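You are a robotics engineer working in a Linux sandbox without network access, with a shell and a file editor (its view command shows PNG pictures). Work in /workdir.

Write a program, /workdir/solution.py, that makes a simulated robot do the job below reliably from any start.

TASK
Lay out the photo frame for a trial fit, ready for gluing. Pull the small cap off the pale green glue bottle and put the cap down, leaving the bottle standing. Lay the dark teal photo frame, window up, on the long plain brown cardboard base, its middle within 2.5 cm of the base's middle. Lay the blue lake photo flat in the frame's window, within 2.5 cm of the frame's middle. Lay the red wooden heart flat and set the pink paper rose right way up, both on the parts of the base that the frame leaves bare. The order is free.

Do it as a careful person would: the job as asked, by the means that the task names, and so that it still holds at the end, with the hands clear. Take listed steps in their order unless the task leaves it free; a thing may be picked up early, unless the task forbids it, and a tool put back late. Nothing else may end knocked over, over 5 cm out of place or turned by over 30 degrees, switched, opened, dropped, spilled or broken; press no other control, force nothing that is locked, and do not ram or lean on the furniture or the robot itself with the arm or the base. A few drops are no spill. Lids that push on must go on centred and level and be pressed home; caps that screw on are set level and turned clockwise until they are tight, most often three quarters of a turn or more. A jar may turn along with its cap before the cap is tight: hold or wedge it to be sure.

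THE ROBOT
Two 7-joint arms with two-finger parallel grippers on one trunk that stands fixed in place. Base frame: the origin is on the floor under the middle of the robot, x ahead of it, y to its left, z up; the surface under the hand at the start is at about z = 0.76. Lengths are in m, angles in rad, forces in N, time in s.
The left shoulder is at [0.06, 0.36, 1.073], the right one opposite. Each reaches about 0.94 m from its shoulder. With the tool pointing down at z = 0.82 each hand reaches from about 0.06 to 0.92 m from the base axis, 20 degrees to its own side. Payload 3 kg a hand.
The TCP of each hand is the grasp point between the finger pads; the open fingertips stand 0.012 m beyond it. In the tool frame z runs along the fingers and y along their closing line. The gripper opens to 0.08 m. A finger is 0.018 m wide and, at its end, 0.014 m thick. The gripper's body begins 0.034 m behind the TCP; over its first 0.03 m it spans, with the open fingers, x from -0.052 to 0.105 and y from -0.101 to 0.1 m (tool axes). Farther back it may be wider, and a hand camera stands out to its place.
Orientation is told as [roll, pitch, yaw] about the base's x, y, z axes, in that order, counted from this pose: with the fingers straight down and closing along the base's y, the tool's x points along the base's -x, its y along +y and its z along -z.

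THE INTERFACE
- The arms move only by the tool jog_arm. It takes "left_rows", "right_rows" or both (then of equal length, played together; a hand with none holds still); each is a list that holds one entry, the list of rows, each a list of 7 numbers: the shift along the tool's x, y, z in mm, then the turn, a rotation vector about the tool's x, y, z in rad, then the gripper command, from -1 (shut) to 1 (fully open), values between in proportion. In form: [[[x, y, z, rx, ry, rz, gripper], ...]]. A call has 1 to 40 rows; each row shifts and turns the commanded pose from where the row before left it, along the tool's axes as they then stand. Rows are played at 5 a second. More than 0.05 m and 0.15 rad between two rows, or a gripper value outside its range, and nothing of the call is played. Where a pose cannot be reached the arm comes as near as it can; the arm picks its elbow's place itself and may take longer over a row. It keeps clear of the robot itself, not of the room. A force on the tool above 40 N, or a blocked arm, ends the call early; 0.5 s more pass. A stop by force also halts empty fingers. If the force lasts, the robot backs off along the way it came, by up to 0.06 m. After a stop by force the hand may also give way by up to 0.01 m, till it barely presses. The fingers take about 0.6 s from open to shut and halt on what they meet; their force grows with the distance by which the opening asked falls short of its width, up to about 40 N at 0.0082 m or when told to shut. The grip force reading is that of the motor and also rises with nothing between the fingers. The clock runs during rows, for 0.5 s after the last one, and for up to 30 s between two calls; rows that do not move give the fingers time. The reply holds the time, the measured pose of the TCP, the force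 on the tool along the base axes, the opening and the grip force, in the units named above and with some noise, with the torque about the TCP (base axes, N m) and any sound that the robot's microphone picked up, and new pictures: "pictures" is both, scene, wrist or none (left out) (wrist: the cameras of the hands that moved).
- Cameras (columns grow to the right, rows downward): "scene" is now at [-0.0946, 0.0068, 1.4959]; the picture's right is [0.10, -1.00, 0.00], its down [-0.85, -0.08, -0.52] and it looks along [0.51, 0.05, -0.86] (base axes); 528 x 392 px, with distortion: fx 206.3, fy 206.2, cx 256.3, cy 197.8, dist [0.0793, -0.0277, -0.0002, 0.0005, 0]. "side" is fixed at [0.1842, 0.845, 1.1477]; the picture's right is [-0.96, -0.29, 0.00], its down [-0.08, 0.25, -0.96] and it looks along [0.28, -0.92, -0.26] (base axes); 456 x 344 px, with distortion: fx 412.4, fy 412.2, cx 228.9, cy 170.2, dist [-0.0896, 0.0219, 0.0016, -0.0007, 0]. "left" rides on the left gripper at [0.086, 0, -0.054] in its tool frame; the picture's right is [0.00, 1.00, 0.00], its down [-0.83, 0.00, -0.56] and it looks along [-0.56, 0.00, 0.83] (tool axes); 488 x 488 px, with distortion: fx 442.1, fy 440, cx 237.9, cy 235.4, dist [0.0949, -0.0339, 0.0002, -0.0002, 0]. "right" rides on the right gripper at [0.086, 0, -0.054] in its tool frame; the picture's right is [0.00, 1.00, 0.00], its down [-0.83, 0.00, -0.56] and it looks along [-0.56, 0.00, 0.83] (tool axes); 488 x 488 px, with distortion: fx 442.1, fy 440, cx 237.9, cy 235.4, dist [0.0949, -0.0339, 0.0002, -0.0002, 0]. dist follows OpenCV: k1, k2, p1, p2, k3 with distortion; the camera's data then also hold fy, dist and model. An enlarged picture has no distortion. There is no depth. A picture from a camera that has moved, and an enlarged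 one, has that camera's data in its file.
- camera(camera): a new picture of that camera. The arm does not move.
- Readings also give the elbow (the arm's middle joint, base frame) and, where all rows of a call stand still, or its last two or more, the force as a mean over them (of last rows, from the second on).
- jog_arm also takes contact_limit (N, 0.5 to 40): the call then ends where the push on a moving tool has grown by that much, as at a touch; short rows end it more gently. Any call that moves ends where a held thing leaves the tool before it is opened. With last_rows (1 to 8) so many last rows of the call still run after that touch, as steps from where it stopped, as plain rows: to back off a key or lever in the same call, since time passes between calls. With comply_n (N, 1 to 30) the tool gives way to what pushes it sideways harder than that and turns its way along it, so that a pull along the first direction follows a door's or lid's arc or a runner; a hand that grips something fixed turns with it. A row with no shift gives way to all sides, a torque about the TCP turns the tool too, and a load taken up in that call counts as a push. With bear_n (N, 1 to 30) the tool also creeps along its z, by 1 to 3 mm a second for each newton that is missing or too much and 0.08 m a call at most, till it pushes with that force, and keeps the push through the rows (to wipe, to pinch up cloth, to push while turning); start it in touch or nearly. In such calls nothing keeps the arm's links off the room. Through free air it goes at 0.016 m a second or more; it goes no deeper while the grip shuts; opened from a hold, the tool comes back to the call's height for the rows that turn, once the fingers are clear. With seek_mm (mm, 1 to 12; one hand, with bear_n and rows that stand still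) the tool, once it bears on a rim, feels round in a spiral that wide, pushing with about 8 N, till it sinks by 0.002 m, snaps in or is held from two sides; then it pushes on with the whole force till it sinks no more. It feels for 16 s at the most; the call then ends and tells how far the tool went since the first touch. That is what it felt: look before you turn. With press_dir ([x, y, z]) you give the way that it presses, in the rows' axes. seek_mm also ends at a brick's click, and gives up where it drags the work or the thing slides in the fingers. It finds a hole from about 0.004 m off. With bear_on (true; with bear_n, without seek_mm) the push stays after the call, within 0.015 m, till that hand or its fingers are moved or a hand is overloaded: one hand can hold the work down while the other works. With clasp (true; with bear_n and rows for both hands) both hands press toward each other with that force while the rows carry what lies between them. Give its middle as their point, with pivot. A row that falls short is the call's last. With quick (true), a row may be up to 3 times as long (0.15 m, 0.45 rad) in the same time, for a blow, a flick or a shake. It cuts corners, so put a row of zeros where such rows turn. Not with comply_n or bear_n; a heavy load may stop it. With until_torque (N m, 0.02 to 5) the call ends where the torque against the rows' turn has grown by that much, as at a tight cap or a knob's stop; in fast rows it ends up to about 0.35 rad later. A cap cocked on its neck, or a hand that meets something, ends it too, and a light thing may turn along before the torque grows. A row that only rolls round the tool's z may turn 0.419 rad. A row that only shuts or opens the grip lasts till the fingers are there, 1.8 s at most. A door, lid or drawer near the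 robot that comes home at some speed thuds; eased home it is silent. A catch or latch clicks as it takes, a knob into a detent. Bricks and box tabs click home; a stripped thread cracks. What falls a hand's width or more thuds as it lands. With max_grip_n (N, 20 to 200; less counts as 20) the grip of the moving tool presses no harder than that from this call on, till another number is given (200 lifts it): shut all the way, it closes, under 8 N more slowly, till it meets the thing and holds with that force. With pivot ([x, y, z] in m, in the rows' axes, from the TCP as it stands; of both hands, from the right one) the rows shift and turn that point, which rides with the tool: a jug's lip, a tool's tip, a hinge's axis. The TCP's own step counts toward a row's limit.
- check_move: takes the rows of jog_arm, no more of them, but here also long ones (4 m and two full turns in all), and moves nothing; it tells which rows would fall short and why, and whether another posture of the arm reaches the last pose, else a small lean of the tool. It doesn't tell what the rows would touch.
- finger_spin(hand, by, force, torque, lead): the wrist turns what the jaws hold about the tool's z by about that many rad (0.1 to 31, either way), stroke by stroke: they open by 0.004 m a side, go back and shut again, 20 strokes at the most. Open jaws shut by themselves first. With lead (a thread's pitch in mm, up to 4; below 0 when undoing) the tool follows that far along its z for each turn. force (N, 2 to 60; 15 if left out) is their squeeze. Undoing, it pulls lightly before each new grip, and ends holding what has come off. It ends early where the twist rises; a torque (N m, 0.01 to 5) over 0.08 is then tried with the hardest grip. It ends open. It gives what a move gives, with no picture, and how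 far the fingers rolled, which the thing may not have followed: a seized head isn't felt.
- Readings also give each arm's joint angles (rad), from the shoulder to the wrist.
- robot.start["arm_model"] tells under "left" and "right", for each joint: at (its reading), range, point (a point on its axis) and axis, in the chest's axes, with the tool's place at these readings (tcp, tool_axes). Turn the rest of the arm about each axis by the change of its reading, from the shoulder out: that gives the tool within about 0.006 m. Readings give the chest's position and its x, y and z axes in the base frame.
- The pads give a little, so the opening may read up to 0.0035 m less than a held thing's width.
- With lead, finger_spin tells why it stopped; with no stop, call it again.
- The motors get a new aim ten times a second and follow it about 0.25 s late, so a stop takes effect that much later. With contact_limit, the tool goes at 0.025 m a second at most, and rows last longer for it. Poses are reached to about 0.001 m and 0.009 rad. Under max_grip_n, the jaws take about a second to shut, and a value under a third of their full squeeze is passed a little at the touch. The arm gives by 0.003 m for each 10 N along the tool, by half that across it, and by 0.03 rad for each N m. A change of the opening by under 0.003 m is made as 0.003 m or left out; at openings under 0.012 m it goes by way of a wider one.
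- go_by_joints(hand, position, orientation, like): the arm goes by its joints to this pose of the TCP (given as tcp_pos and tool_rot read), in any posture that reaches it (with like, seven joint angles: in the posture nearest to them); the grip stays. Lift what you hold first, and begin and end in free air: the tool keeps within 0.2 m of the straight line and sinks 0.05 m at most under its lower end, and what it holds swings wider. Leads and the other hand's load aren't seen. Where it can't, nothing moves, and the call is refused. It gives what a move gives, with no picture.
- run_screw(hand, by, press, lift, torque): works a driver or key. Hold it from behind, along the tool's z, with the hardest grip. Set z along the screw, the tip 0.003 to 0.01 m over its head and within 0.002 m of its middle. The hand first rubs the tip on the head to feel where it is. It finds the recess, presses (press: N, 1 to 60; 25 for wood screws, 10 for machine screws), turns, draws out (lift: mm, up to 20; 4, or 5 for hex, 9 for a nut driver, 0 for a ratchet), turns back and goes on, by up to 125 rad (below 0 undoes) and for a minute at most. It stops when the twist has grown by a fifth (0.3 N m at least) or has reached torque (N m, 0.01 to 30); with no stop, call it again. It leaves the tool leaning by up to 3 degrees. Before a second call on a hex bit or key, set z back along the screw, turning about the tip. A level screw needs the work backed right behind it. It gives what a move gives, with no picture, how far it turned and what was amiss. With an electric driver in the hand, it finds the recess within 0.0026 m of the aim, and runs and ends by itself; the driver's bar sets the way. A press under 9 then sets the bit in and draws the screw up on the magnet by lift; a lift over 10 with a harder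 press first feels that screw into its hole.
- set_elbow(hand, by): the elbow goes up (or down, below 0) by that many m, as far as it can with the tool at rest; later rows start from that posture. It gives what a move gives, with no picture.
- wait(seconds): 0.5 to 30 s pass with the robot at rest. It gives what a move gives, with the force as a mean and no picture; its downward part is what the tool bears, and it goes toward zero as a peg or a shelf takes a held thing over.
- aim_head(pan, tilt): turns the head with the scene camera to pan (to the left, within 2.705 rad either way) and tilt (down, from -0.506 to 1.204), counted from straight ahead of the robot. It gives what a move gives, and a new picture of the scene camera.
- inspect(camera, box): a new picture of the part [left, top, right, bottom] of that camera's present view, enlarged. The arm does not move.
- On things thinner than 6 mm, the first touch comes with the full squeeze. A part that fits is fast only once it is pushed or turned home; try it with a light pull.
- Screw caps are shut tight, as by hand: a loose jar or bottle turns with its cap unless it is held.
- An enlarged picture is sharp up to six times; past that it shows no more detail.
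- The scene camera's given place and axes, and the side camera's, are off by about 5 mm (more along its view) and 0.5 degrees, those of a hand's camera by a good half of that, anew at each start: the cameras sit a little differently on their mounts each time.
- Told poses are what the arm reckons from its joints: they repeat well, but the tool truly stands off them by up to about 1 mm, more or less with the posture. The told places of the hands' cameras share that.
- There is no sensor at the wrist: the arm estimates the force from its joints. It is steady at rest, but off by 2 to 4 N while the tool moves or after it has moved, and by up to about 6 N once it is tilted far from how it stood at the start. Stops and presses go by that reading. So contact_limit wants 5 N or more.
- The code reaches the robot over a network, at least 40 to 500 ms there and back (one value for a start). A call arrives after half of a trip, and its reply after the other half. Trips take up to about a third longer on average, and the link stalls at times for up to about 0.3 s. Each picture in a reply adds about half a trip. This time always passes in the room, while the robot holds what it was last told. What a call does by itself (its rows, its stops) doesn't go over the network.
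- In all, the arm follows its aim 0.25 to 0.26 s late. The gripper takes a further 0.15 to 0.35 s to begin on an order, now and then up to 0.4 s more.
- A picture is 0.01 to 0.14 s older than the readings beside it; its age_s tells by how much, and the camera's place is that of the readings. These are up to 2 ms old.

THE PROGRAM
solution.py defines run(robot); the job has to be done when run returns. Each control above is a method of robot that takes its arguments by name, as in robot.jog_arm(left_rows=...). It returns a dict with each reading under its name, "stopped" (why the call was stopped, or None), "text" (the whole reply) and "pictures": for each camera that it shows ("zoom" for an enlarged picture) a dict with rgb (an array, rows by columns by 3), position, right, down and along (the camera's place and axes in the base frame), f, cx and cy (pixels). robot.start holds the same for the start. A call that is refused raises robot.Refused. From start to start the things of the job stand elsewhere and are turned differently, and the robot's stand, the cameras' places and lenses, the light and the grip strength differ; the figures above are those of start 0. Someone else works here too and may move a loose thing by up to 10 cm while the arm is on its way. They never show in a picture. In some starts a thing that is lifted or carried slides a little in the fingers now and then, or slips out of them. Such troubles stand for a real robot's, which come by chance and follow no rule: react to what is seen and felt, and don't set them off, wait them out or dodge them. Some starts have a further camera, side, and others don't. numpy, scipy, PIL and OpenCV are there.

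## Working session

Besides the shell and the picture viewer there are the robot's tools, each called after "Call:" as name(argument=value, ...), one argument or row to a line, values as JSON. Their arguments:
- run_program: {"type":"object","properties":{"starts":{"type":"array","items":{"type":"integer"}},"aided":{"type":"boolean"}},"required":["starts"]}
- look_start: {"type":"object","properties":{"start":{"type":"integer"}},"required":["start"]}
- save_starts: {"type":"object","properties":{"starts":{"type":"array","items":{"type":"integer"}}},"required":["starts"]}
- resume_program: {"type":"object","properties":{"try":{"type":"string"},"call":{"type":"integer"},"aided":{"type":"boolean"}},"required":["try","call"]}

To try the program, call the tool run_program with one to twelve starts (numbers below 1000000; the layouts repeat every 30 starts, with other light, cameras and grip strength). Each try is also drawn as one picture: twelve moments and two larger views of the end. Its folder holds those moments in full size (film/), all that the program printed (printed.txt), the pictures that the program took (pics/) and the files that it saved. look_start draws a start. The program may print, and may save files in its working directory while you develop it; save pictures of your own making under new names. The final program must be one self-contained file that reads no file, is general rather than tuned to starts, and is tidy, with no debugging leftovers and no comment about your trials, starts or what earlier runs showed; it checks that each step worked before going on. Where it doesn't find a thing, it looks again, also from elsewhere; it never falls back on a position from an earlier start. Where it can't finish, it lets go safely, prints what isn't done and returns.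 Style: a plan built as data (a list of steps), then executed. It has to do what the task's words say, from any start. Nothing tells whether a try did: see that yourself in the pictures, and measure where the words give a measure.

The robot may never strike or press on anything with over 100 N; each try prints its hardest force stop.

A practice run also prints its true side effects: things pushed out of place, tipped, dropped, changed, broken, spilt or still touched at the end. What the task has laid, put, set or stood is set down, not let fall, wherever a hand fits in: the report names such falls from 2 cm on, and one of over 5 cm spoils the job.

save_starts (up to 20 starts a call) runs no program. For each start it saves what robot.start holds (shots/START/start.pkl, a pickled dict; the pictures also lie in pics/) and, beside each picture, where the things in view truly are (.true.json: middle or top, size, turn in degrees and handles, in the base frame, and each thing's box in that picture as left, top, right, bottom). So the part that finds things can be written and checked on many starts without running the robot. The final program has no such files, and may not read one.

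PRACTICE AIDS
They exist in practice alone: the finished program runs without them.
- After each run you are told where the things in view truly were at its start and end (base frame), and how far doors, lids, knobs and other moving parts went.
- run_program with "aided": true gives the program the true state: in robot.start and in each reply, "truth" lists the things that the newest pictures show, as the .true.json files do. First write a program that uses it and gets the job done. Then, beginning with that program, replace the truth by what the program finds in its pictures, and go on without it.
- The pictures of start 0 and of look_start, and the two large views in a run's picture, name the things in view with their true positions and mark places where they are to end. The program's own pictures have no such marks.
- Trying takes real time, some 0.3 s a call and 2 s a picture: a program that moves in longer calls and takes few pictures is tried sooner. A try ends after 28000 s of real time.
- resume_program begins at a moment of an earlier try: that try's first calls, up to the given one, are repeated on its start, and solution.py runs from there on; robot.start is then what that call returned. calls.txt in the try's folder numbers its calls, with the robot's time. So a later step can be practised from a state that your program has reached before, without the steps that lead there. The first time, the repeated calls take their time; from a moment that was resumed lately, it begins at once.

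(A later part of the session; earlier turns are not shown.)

View /tmp/m.png

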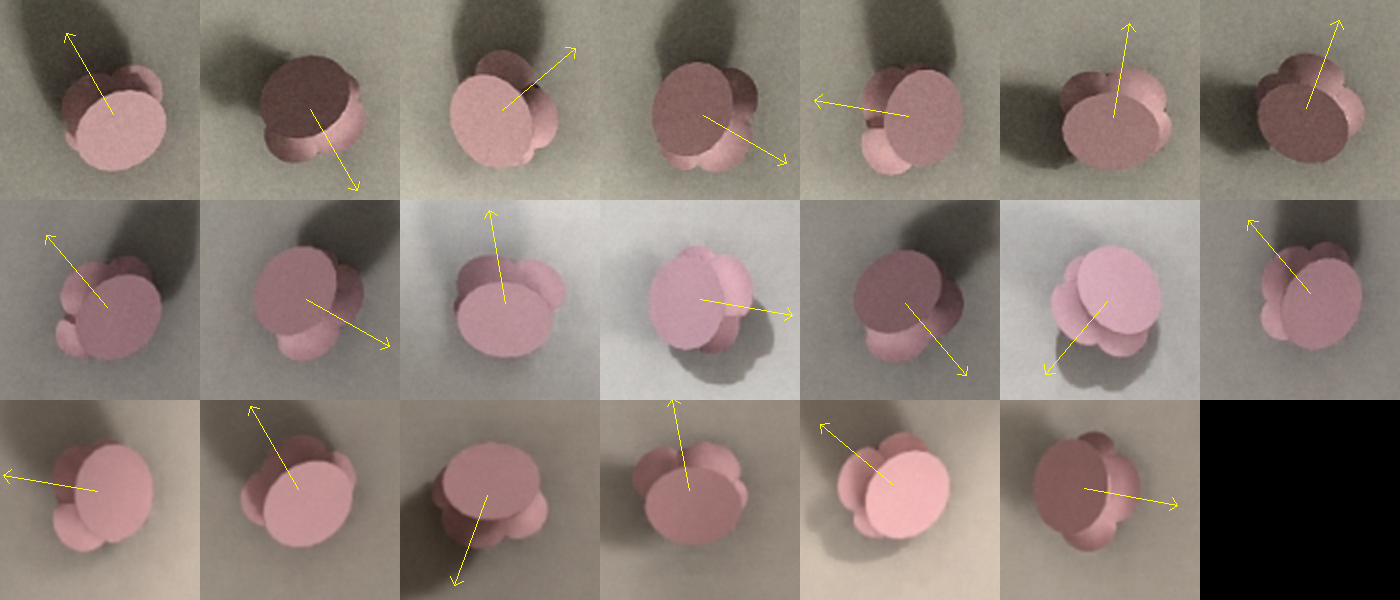

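```bash
cd /workdir && wc -l src/*.py final.py && cat src/a_head.py src/b_arm.py
```

```text
   139 src/a_head.py
   154 src/b_arm.py
   106 src/c_hand.py
   347 src/d_vision.py
   246 src/e_job.py
   532 src/f_work.py
    64 src/g_plan.py
  1588 final.py
  3176 total
"""Trial fit of a photo frame: uncap the glue, then lay heart, rose, frame and photo on the base.

The head camera finds the things and a hand camera measures each one just before it is taken.
Lengths are in metres, angles in radians, and places in the robot's base frame.
"""
from collections import namedtuple
from itertools import product

import cv2
import numpy as np
from scipy import ndimage, optimize
from scipy.spatial.transform import Rotation

DEG = np.pi / 180
UP = np.array([0.0, 0.0, 1.0])
TABLE = 0.76
TRAVEL_HEIGHT = 0.97

# Length, width and height of the things.
SIZE = {
    'base': (0.235, 0.088, 0.010),
    'frame': (0.154, 0.110, 0.010),
    'photo': (0.097, 0.064, 0.001),
    'heart': (0.029, 0.032, 0.004),
    'rose': (0.025, 0.025, 0.012),
    'bottle': (0.039, 0.039, 0.132),
    'cap': (0.015, 0.015, 0.023),
}
WINDOW = (0.111, 0.070)
WINDOW_FLOOR = 0.004
CAP_SEAT = 0.109

# The hand, in tool axes.
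OPEN = 0.08
FINGERTIP = 0.012
FINGER_HALF_WIDTH = 0.009
FINGER_THICKNESS = 0.014
CAMERA_PLACE = np.array([0.086, 0.0, -0.054])
CAMERA_AXIS = np.array([-0.5625, 0.0, 0.8268])
TOOL_AT_REST = np.diag([-1.0, 1.0, -1.0])

Pose = namedtuple('Pose', 'at axes')
Thing = namedtuple('Thing', 'at yaw')  # the middle of its underside, and the way its length points
Box = namedtuple('Box', 'at yaw length width top')


class Setback(Exception):
    """A try at a step did not work out; the step may be tried again."""


class NoWay(Setback):
    """An arm has no clear way to where it is wanted."""


# ---------------------------------------------------------------- geometry

def turned(vector):
    return Rotation.from_rotvec(vector).as_matrix()


def flat(angle):
    return np.array([np.cos(angle), np.sin(angle), 0.0])


def bearing(vector):
    return np.arctan2(vector[1], vector[0])


def wrap(angle, period=2 * np.pi):
    return (angle + period / 2) % period - period / 2


def apart(a, b):
    return np.hypot(a[0] - b[0], a[1] - b[1])


def at_height(point, z):
    return np.array([point[0], point[1], z])


def tool(heading, dip=90 * DEG, roll=0.0):
    """Tool axes: fingers along heading, dipped below level; with no roll the camera is on top."""
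    z = np.cos(dip) * flat(heading) - np.sin(dip) * UP
    x = np.sin(dip) * flat(heading) + np.cos(dip) * UP
    return np.column_stack([x, np.cross(z, x), z]) @ turned([0, 0, roll])


def shifted(pose, vector):
    return Pose(pose.at + vector, pose.axes)


def raised(pose, z):
    return Pose(at_height(pose.at, max(z, pose.at[2])), pose.axes)


def backed(pose, distance):
    return shifted(pose, -distance * pose.axes[:, 2])


def carried(pose, start, end):
    """Where a hand that holds a thing at start has to be for the thing to be at end."""
    spin = turned((end.yaw - start.yaw) * UP)
    return Pose(end.at + spin @ (pose.at - start.at), spin @ pose.axes)


def legs(poses, length):
    """The poses that cut a way of straight moves into legs of at most a length."""
    for start, end in zip(poses, poses[1:]):
        turn = Rotation.from_matrix(start.axes.T @ end.axes).as_rotvec()
        count = int(1 + np.linalg.norm(end.at - start.at) / length)
        for part in np.arange(1, count + 1) / count:
            yield Pose(start.at + part * (end.at - start.at), start.axes @ turned(part * turn))


def to_world(thing, local):
    return thing.at + np.asarray(local) @ turned(thing.yaw * UP).T


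def to_local(thing, points):
    return (np.asarray(points) - thing.at) @ turned(thing.yaw * UP)


def box_of(name, thing):
    length, width, height = SIZE[name]
    return Box(thing.at, thing.yaw, length, width, thing.at[2] + height)


def box_gap(box, points):
    """Signed distance of points from a box that reaches down to the floor."""
    local = to_local(box, points)
    out = np.stack([np.abs(local[..., 0]) - box.length / 2, np.abs(local[..., 1]) - box.width / 2,
                    np.asarray(points)[..., 2] - box.top])
    return np.linalg.norm(np.maximum(out, 0), axis=0) + np.minimum(out.max(0), 0)


def lattice(*axes):
    return np.array(list(product(*axes)), float)


# ---------------------------------------------------------------- arm model and choice of routes

# Points on the skin of the hand without its fingers: body, side block and camera.
HAND_SKIN = np.vstack([
    lattice([-0.022, 0.022], np.linspace(-0.1, 0.1, 11), [-0.037]),
    lattice([-0.032, 0.032], np.linspace(-0.102, 0.102, 9), [-0.07, -0.11]),
    lattice([-0.052], [-0.017, 0, 0.017], [-0.035, -0.07]),
    lattice([0.055, 0.083, 0.108], [-0.013, 0.013], [-0.05, -0.08])])
FINGER_SKIN = lattice([-0.009, 0.009], np.linspace(-0.058, 0.058, 5), [0.012])
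LINK_RADII = np.array([0.045, 0.05, 0.055, 0.06, 0.06, 0.06, 0.06, 0.06, 0.07])

Option = namedtuple('Option', 'poses cost note', defaults=(0.0, None))
Route = namedtuple('Route', 'poses note joints straight merit')


class Arm:
    """Kinematics of one arm, for many postures at once."""

    def __init__(self, model, chest):
        self.rest = np.array(model['at'])
        self.low, self.high = np.array(model['range']).T
        self.points = np.array(model['point']) + chest
        self.axes = np.array(model['axis']) / np.linalg.norm(model['axis'], axis=1)[:, None]
        self.cross = [np.cross(np.eye(3), axis) for axis in self.axes]
        self.tcp = np.array(model['tcp']) + chest
        self.tool_axes = np.array(model['tool_axes']).T
        self.shoulder = self.points[0]
        self.seeds = np.random.default_rng(0).uniform(
            [-1.6, -0.3, -1.6, 0.9, -2.6, 0.3, -3.3], [1.6, 1.2, 1.6, 2.4, 2.6, 2.4, 1.8], (14, 7))

    def forward(self, joints):
        """TCP, tool axes, joint points and joint axes of each posture."""
        spin, shift = np.tile(np.eye(3), (len(joints), 1, 1)), np.zeros((len(joints), 3))
        points, axes = [], []
        for angle, point, axis, cross in zip((joints - self.rest).T, self.points, self.axes, self.cross):
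            points.append(spin @ point + shift)
            axes.append(spin @ axis)
            angle = angle[:, None, None]
            spin = spin @ (np.eye(3) + np.sin(angle) * cross + (1 - np.cos(angle)) * (cross @ cross))
            shift = points[-1] - spin @ point
        return spin @ self.tcp + shift, spin @ self.tool_axes, np.stack(points, 1), np.stack(axes, 1)

    def follow(self, joints, goal, centring=0.0):
        """One least-motion step toward the goal poses; also gives the miss before the step."""
        at, axes, points, spins = self.forward(joints)
        turn = Rotation.from_matrix(goal.axes @ axes.transpose(0, 2, 1)).as_rotvec()
        miss = np.hstack([goal.at - at, 0.3 * turn])
        rates = np.concatenate([np.cross(spins, at[:, None] - points), 0.3 * spins], 2)
        drift = -centring * ((2 * joints - self.high - self.low) / (self.high - self.low)) ** 3
        wanted = (miss - np.einsum('nj,njk->nk', drift, rates))[..., None]
        for _ in range(2):
            square = rates.transpose(0, 2, 1) @ rates + 1e-5 * np.eye(6)
            step = drift + (rates @ np.linalg.solve(square, wanted))[..., 0]
            stopped = ((joints <= self.low) & (step < 0)) | ((joints >= self.high) & (step > 0))
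            if not stopped.any():
                break
            rates[stopped] = 0
        step /= np.maximum(1, np.abs(step).max(1, keepdims=True) / 0.4)
        return np.clip(joints + step, self.low, self.high), np.linalg.norm(miss, axis=1)

    def links(self, joints):
        """Middles of balls of LINK_RADII that cover wrist, forearm and elbow."""
        at, axes, points, spins = self.forward(joints)
        elbow, wrist, sideways = points[:, 3], points[:, 4], 0.065 * spins[:, 5]
        behind = [at - back * axes[:, :, 2] for back in (0.125, 0.165, 0.215)]
        forearm = [wrist + part * (elbow - wrist) for part in (0.3, 0.6, 1.0)]
        return np.stack([*behind, wrist - sideways / 2, wrist, wrist + sideways, *forearm], 1)

    def ease(self, joints, room):
        """How well each posture keeps off joint stops, full stretch and the room: 1 is well, 0 not at all."""
        stops = np.minimum(joints - self.low, self.high - joints).min(1)
        links = self.links(joints)
        gap = np.minimum(room.gap(links, targets=False), room.robot_gap(links)) - LINK_RADII
        return np.min([0.05 + stops / 0.3, (joints[:, 3] - 0.5) / 0.3, gap.min(1) / 0.02], axis=0)

    def track(self, joints, path, room, hand_ease):
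        """Follows straight moves between poses as the controller does; gives the end and the least ease."""
        least = np.ones(len(joints))
        for start, end in zip(path, path[1:]):
            turn = Rotation.from_matrix(start.axes.transpose(0, 2, 1) @ end.axes).as_rotvec()
            least[np.linalg.norm(turn, axis=1) > 170 * DEG] = 0  # a half turn might go either way round
            count = int(1 + max(np.abs(end.at - start.at).max() / 0.04, np.abs(turn).max() / 0.2))
            for part in np.arange(1, count + 1) / count:
                goal = Pose(start.at + part * (end.at - start.at), start.axes @ turned(part * turn))
                for _ in range(3):
                    joints, miss = self.follow(joints, goal)
                least = np.min([least, self.ease(joints, room), hand_ease(goal), 2 - miss / 0.001], axis=0)
        return joints, least

    def swings(self, now, goals, room):
        """Postures for each goal pose, and the ease of going to them by the joints."""
        rows = np.repeat(np.arange(len(goals.at)), len(self.seeds))
        joints = np.tile(self.seeds, (len(goals.at), 1))
        for count in range(45):
            joints, miss = self.follow(joints, Pose(goals.at[rows], goals.axes[rows]), centring=0.25 * (count < 38))
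        ease = np.where(miss < 0.0005, 1.0, -1.0)
        for part in np.linspace(0.1, 1, 10):
            between = now + part * (joints - now)
            ease = np.min([ease, self.ease(between, room), room.travel_ease(Pose(*self.forward(between)[:2]))], axis=0)
        return rows, joints, ease

    def choose(self, now, options, room, swing=False, at_work=False):
        """The best of some routes of equal length, or None; it begins by a straight move or a swing of the joints."""
        def spread(rows):
            return [Pose(np.array([options[i].poses[k].at for i in rows]),
                         np.array([options[i].poses[k].axes for i in rows]))
                    for k in range(len(options[0].poses))]

        rows = np.arange(len(options))
        here, firsts = np.tile(now, (len(rows), 1)), spread(rows)[0]
        joints, ease = self.track(here, [Pose(*self.forward(here)[:2]), firsts], room,
                                  room.work_ease if at_work else room.travel_ease)
        if swing:
            rows, joints, ease = map(np.concatenate, zip((rows, joints, ease), self.swings(now, firsts, room)))
        straight = np.arange(len(rows)) < len(options)
        rows, joints, straight, ease = (values[ease > 0] for values in (rows, joints, straight, ease))
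        if len(rows):
            ease = np.minimum(ease, self.track(joints, spread(rows), room, room.work_ease)[1])
        if not np.any(ease > 0):
            return None
        costs = np.array([option.cost for option in options])
        merit = np.where(ease > 0, ease - costs[rows] + costs.min(), -np.inf)
        best = np.argmax(merit - 0.1 * ~straight - 0.03 * np.abs(joints - now).sum(1))
        return Route(options[rows[best]].poses, options[rows[best]].note, joints[best], straight[best], merit[best])


class Room:
    """What an arm has to keep clear of: furniture, things, the head's mast and the other arm."""

    PLATFORM = Box(np.array([-0.14, 0.0, 0.0]), 0.0, 0.6, 0.96, 0.74)
    MAST = Box(np.array([-0.13, 0.0, 0.0]), 0.0, 0.16, 0.16, 1.6)

    def __init__(self, edge, boxes, targets, balls, radii):
        self.boxes = [self.PLATFORM, self.MAST, Box(np.array([edge + 1, 0, 0]), 0.0, 2.0, 3.0, TABLE), *boxes]
        self.targets, self.balls, self.radii = targets, balls, radii

    def gap(self, points, targets=True):
        return np.min([box_gap(box, points) for box in self.boxes + (self.targets if targets else [])], axis=0)

    def robot_gap(self, points):
        square = (points ** 2).sum(-1)[..., None] + (self.balls ** 2).sum(-1) - 2 * points @ self.balls.T
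        return (np.sqrt(np.maximum(square, 0)) - self.radii).min(-1)

    def travel_ease(self, poses):
        """On the way the whole hand keeps well off everything."""
        skin = poses.at[:, None] + np.vstack([HAND_SKIN, FINGER_SKIN]) @ poses.axes.transpose(0, 2, 1)
        return (np.minimum(self.gap(skin), self.robot_gap(skin)).min(1) - 0.01) / 0.015

    def work_ease(self, poses):
        """At work the body of the hand keeps just off everything but what it is to carry."""
        skin = poses.at[:, None] + HAND_SKIN @ poses.axes.transpose(0, 2, 1)
        return np.minimum(self.gap(skin, targets=False), self.robot_gap(skin)).min(1) / 0.01
```

```bash
cd /workdir && cat src/c_hand.py src/e_job.py
```

```text
# ---------------------------------------------------------------- moving a hand

class Hand:
    """One arm of the robot, with its latest readings."""

    def __init__(self, robot, side):
        self.robot, self.side, self.reading = robot, side, robot.start
        self.arm = Arm(robot.start['arm_model'][side], np.array(robot.start['chest position']))
        self.rest = Pose(np.array([0.42, 0.45 if side == 'left' else -0.45, 1.15]), TOOL_AT_REST)
        self.asked = OPEN
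        self.camera_error = np.zeros(3)

    @property
    def pose(self):
        turn = Rotation.from_euler('xyz', self.reading[self.side + '_tool_rot']).as_matrix()
        return Pose(np.array(self.reading[self.side + '_tcp_pos']), turn @ TOOL_AT_REST)

    @property
    def joints(self):
        return np.array(self.reading[self.side + '_joint angles'])

    @property
    def opening(self):
        return self.reading[self.side + '_opening']

    def is_at(self, pose, distance=0.008, angle=4 * DEG):
        turn = Rotation.from_matrix(self.pose.axes.T @ pose.axes).magnitude()
        return np.linalg.norm(self.pose.at - pose.at) < distance and turn < angle

    def balls(self):
        """Middles and radii of balls that cover this arm and its hand."""
        skin = self.pose.at + HAND_SKIN @ self.pose.axes.T
        return np.vstack([self.arm.links(self.joints[None])[0], skin]), np.r_[LINK_RADII, [0.005] * len(skin)]

    def send(self, rows, **options):
        """Plays rows with the grip as last asked; gives the reason for a stop, if there was one."""
        rows = [[*map(float, row), float(np.clip(2 * self.asked / OPEN - 1, -1, 1))] for row in rows]
        for first in range(0, len(rows), 40):
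            self.reading = self.robot.jog_arm(**{self.side + '_rows': [rows[first:first + 40]]}, **options)
            if self.reading['stopped']:
                break
        return self.reading['stopped']

    def play(self, poses, step, **options):
        rows, (at, axes) = [], self.pose
        for goal in poses:
            turn = Rotation.from_matrix(axes.T @ goal.axes).as_rotvec()
            count = int(1 + max(np.linalg.norm(goal.at - at) / step, np.linalg.norm(turn) / min(0.14, 6 * step + 0.03)))
            for _ in range(count):
                rows.append([*(1000 * (goal.at - at) @ axes / count), *(turn / count)])
                axes = axes @ turned(turn / count)
            at = goal.at
        return self.send(rows, **options)

    def move(self, *poses, step=0.04):
        """Goes through free air, in rows of at most the given length."""
        stop = self.play(poses, step)
        if stop or not self.is_at(poses[-1]):
            raise Setback(f'the {self.side} hand did not get there: {stop or "it fell short"}')

    def feel(self, pose, step=0.0012, deeper=0.0):
        """Goes slowly to a pose, or that much deeper; tells whether it met something. An early touch is felt twice."""
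        met = None
        for _ in range(4):
            stop = self.play([shifted(pose, -deeper * UP)], step, contact_limit=6)
            if not stop:
                return False
            if 'left the tool' in stop or (met is not None and np.linalg.norm(self.pose.at - met) < 0.0015):
                break
            met = self.pose.at
            short = np.linalg.norm(pose.at - met)
            if short < 0.004 or (deeper and met[2] < pose.at[2]):
                break
            self.play([shifted(self.pose, 0.003 * (met - pose.at) / short)], 0.003)
        return True

    def jaws(self, width, force=200):
        self.asked = width
        return self.send([[0] * 6] * (2 if width else 4), max_grip_n=force)

    def begin(self, options, room):
        """Picks the best of some routes and goes to its first pose, from above if there is no good straight way."""
        route = self.arm.choose(self.joints, options, room)
        if route and route.merit > 0.85:
            self.move(route.poses[0])
            return route
        if self.pose.at[2] < TRAVEL_HEIGHT - 0.01:
            self.play([raised(self.pose, TRAVEL_HEIGHT)], 0.04)
        options = [option._replace(poses=[raised(option.poses[0], TRAVEL_HEIGHT), *option.poses]) for option in options]
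        route = self.arm.choose(self.joints, options, room, swing=True)
        if route is None:
            raise NoWay(f'no clear way for the {self.side} arm')
        above = route.poses[0]
        if not route.straight:
            self.reading = self.robot.go_by_joints(
                hand=self.side, position=above.at.tolist(), like=route.joints.tolist(),
                orientation=Rotation.from_matrix(above.axes @ TOOL_AT_REST).as_euler('xyz').tolist())
        self.move(*route.poses[:2])
        return route._replace(poses=route.poses[1:])

    def picture(self):
        picture = dict(self.robot.camera(camera=self.side)['pictures'][self.side])
        picture['position'] = picture['position'] + self.pose.axes @ self.camera_error
        return picture


# ---------------------------------------------------------------- knowing where the things are

VIEW_DISTANCE = {'base': 0.36, 'frame': 0.26, 'photo': 0.22, 'heart': 0.18, 'rose': 0.18, 'bottle': 0.27, 'cap': 0.18}
SEEN_WITH = {'base': ('frame', 'heart', 'rose'), 'frame': ('photo',), 'photo': ('frame',)}
HIDDEN_BY = {'base': 'frame', 'cap': 'bottle'}
SURVEYED = ('frame', 'base', 'photo', 'heart', 'rose', 'bottle')  # the frame comes first, as it may hide the base
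ROUND = np.arange(-180, 180, 30) * DEG


def view_of(name, thing, axes):
    """The pose with these tool axes from which the hand camera has a thing in its middle."""
    middle = thing.at + UP * SIZE[name][2] / 2
    return Pose(middle - axes @ (CAMERA_PLACE + VIEW_DISTANCE[name] * CAMERA_AXIS), axes)


def leanings(heading, place, shoulder):
    """Upright tool axes and, for a place far from or close to the shoulder, leaning ones; with their costs."""
    outward, reach = np.sign(np.cos(heading - bearing(place - shoulder))), apart(place, shoulder)
    leans = [0, 12, 24] if reach > 0.73 else [0, -12] if reach < 0.33 else [0]
    return [(tool(heading, (90 - outward * lean) * DEG), abs(lean) / 40) for lean in leans]


def views_of(name, thing, hand, headings=ROUND):
    return [Option([view_of(name, thing, axes)], cost) for heading in headings
            for axes, cost in leanings(heading, thing.at, hand.arm.shoulder)]


class Bench:
    """What is known of the table and the things on it, and the ways of finding out."""

    def __init__(self, robot):
        self.robot = robot
        self.left, self.right = Hand(robot, 'left'), Hand(robot, 'right')
        self.things = {}
        self.last_places = {}  # where each thing was last seen close up or left; it is not sought far from there
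        self.presumed = set()  # things that were handled and have not been seen since
        self.view, self.unseen = None, []  # a hand camera's latest chart, and what was missed in it
        self.edge = Room.PLATFORM.at[0] + Room.PLATFORM.length / 2
        self.chart = self.free_space = None
        self.head_error = np.zeros(3)
        self.cameras_trued = self.bottle_held = False
        self.window = None  # its outline, in the frame's own axes
        self.photo_seated = False
        self.poor_views = []

    def known(self, *names):
        return all(name in self.things and name not in self.presumed for name in names)

    def note(self, name, thing):
        self.things[name], self.last_places[name] = thing, thing.at
        self.presumed.discard(name)

    def presume(self, name, place, yaw):
        self.note(name, self.lying(name, place, yaw))
        self.presumed.add(name)

    def hand_for(self, name):
        return self.left if name in ('bottle', 'cap') else self.right

    def room(self, hand, target=None):
        other = self.right if hand is self.left else self.left
        boxes = {name: box_of(name, thing) for name, thing in self.things.items()}
        if 'bottle' in boxes and not self.bottle_held and target != 'bottle':  # it is easily knocked over
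            boxes['bottle'] = boxes['bottle']._replace(length=0.055, width=0.055, top=boxes['bottle'].top + 0.005)
        targets = [boxes.pop(target)] if target in boxes else []
        return Room(self.edge, list(boxes.values()), targets, *other.balls())

    def space(self, points, *without):
        """How far places on the table are from clutter and from the known things."""
        ground = np.asarray(points) * [1, 1, 0]
        gaps = [box_gap(box_of(name, thing), ground) for name, thing in self.things.items() if name not in without]
        return np.min([self.chart.sample(self.free_space, ground + TABLE * UP - self.head_error, 0), *gaps], axis=0)

    def lying(self, name, place, yaw):
        """A thing at a place, at the height of what it would lie on there."""
        ground, height = at_height(place, 0), TABLE
        base, frame = self.things.get('base'), self.things.get('frame')
        if name not in ('base', 'bottle') and base and box_gap(box_of('base', base), ground) < 0:
            height += SIZE['base'][2]
        if name not in ('base', 'bottle', 'frame') and frame and box_gap(box_of('frame', frame), ground) < 0:
            inside = np.all(np.abs(to_local(frame, ground)[:2]) < np.array(WINDOW) / 2)
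            height = frame.at[2] + (WINDOW_FLOOR if inside else SIZE['frame'][2])
        return Thing(at_height(place, height), yaw)

    def park(self, hand):
        if not hand.is_at(hand.rest):
            hand.begin([Option([hand.rest])], self.room(hand))

    def spotted(self, view, name, allowed):
        """A thing as a chart shows it among the allowed cells, or None."""
        z = self.things[name].at[2] if name in self.things else TABLE
        cover = [box_of(other, thing) for other, thing in self.things.items() if other == HIDDEN_BY.get(name)]
        places = view.at_level(z + SIZE[name][2])
        reach = np.linalg.norm((places - self.hand_for(name).arm.shoulder)[..., :2], axis=-1)
        on_table = (places[..., 0] > self.edge - 0.02) & (places[..., 1] < 0.48) & (reach < 0.96)
        if name in self.last_places:
            on_table &= np.linalg.norm(places - self.last_places[name], axis=-1) < 0.25
        score, thing = spot(view, name, view.seen & on_table & allowed(places), z, cover)
        if score < LEAST_SCORE[name]:
            return None
        level = self.lying(name, thing.at, thing.yaw).at[2]
        return thing._replace(at=view.eye + (thing.at - view.eye) * view.scale(z) / view.scale(level))

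    def survey(self, ruled_out=()):
        """Looks for all missing things with the head camera, but not at places that are ruled out."""
        for hand in (self.right,) if self.bottle_held else (self.right, self.left):
            self.park(hand)
        pictures = [{**picture, 'position': picture['position'] + self.head_error}
                    for picture in survey_pictures(self.robot)]
        view = View(pictures, [0.7, 0.0], 1.25, 0.002)
        if self.chart is None:
            self.edge = view.table_edge(0.6, 0.14, np.linspace(-0.3, 0.3, 61)) or self.edge
        view.balance(self.edge)
        for name in SURVEYED:
            thing = self.things.get(name) or self.spotted(view, name, lambda places: np.all(
                [np.linalg.norm((places - place)[..., :2], axis=-1) > 0.04 for place in ruled_out], axis=0))
            if thing:
                self.things[name] = thing
        if self.chart is None:
            self.chart = view
            self.free_space = view.free_space(self.edge, [box_of(*item) for item in self.things.items()])

    def find(self, name, ruled_out=()):
        """Looks for a missing thing with the head camera, then with a hand camera from several places."""
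        if name not in self.things:
            self.survey(ruled_out)
        hand = self.hand_for(name)
        side = np.sign(hand.arm.shoulder[1])
        for out, across in ((0.4, 0.03), (0.4, 0.3), (0.15, 0.3), (0.15, 0.03), (0.3, -0.15), (0.3, 0.15)):
            if name in self.things:
                return
            station = Thing(np.array([self.edge + out, side * across, TABLE]), 0.0)
            hand.begin(self.shunning(views_of('base', station, hand)), self.room(hand))
            self.measure(hand, name)
        if name not in self.things:
            self.poor_views.append(hand.pose.axes)
            raise Setback(f'the {name} was not found')

    def see(self, view, name):
        """Measures a thing near where it was, or anywhere in the chart if it is missing; tells whether it shows."""
        old = self.things.get(name)
        thing = self.spotted(view, name, lambda places: old is None or np.linalg.norm(places - old.at, axis=-1) < 0.2)
        thing = thing and refine(view, name, thing)
        if thing and old and name not in PATCH:
            thing = thing._replace(yaw=old.yaw + wrap(thing.yaw - old.yaw, np.pi))
        if thing:
            self.note(name, thing)
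        return bool(thing)

    def together(self, name, other):
        return ({name, other} <= set(self.things)
                and apart(self.things[other].at, self.things[name].at) < max(SIZE[name] + SIZE[other]) / 2 + 0.01)

    def measure(self, hand, name):
        """Measures a thing, and what lies on or under it, with a hand camera; tells whether all of them show."""
        view = self.view = hand_view(hand.picture()).balance(self.edge)
        names = [name] + [other for other in SEEN_WITH.get(name, ()) if self.together(name, other)]
        self.unseen = [other for other in (*SURVEYED, 'cap') if other in names and not self.see(view, other)]
        outline = name == 'frame' and not self.unseen and window_outline(view, self.things['frame'])
        if outline:
            self.window = outline._replace(thing=Thing(to_local(self.things['frame'], outline.thing.at), 0.0))
        if name in ('frame', 'photo'):
            self.photo_seated = (len(names) == 2 and not self.unseen
                                 and lies_within(view, self.window_at(SIZE['frame'][2]), self.things['photo']))
        return not self.unseen

    def window_at(self, height):
        """The middle of the window at a height over the frame's underside."""
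        frame = self.things['frame']
        return Thing(to_world(frame, at_height(self.window.thing.at if self.window else [0, 0], height)), frame.yaw)

    def shunning(self, options):
        """Makes routes dearer that begin with a view from which something did not show or did not work."""
        def dislike(axes):
            return 0.7 * sum((poor @ CAMERA_AXIS) @ (axes @ CAMERA_AXIS) > np.cos(28 * DEG) for poor in self.poor_views)

        return [option._replace(cost=option.cost + dislike(option.poses[0].axes)) for option in options]

    def sight(self, hand, name, options_for):
        """Looks at a thing from the start of the best route to it; gives that route as it suits what was seen."""
        ruled_out, misses = [], 0
        for _ in range(7):
            self.find(name, ruled_out)
            hand.asked = OPEN
            try:
                hand.begin(self.shunning(options_for(self.things[name])), self.room(hand, name))
            except NoWay:
                if name in self.last_places:
                    raise
                ruled_out.append(self.things.pop(name).at)  # seen from afar only, it may be something else
                continue
            if self.measure(hand, name):
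                options = options_for(self.things[name])
                near = [option for option in options if hand.is_at(option.poses[0], 0.035, 20 * DEG)]
                route = hand.arm.choose(hand.joints, near, self.room(hand, name), at_work=True) if near else None
                if route:
                    return route
                continue
            self.poor_views.append(hand.pose.axes)
            misses += 1
            if misses % 2 == 0 or name == 'bottle':
                lost = {other: self.things.pop(other) for other in self.unseen}
                ruled_out += [lost[name].at] if name in lost and misses > 2 else []
        raise Setback(f'there was no good view of the {name}')

    def look(self, name, headings=ROUND):
        self.sight(self.right, name, lambda thing: views_of(name, thing, self.right, headings))
        return self.things[name]

    def look_at_edge(self):
        """Measures the table's front edge from above, where nothing hangs before it."""
        hand = self.right
        hand.begin(views_of('frame', Thing(np.array([self.edge, 0.02, TABLE]), 0.0), hand, [0.0]), self.room(hand))
        edge = hand_view(hand.picture()).table_edge(self.edge + 0.05, self.edge - 0.05, np.linspace(-0.07, 0.11, 61))
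        if edge is None:
            raise Setback("the table's edge did not show")
        self.edge = edge

    def true_cameras(self):
        """Finds from two views of the frame how far the right hand's and the head's camera are off their places."""
        hand = self.right
        self.find('frame')
        surveyed, frames, effects, heights = self.things['frame'], [], [], []
        for heading in (90 * DEG, -90 * DEG):
            frames.append(self.look('frame', [heading]))
            if self.window is None:
                raise Setback("the frame's window did not show")
            axes, eye = hand.pose.axes, hand.pose.at + hand.pose.axes @ CAMERA_PLACE
            ray = frames[-1].at - eye
            effects.append((axes - np.outer(ray, axes[2]) / ray[2])[:2])
            heights.append([*axes[2], -ray[2] * (1 / self.window.scale - 1)])
        height = np.mean(heights, axis=0)
        error = np.linalg.solve(np.vstack([effects[0] - effects[1], height[:3]]),
                                [*(frames[1].at - frames[0].at)[:2], height[3]])
        if np.linalg.norm(np.cross(error, CAMERA_AXIS)) > 0.011 or abs(frames[1].yaw - frames[0].yaw) > 2 * DEG:
            raise Setback('the two views of the frame do not agree')
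        hand.camera_error = error
        frame = frames[1]._replace(at=frames[1].at + np.r_[effects[1] @ error, 0])
        if apart(frame.at, surveyed.at) < 0.03:
            self.head_error = at_height(frame.at - surveyed.at, 0)
            self.edge += self.head_error[0]
            self.things = {name: thing._replace(at=thing.at + self.head_error) for name, thing in self.things.items()}
        self.things['frame'] = frame
        self.cameras_trued = True
```

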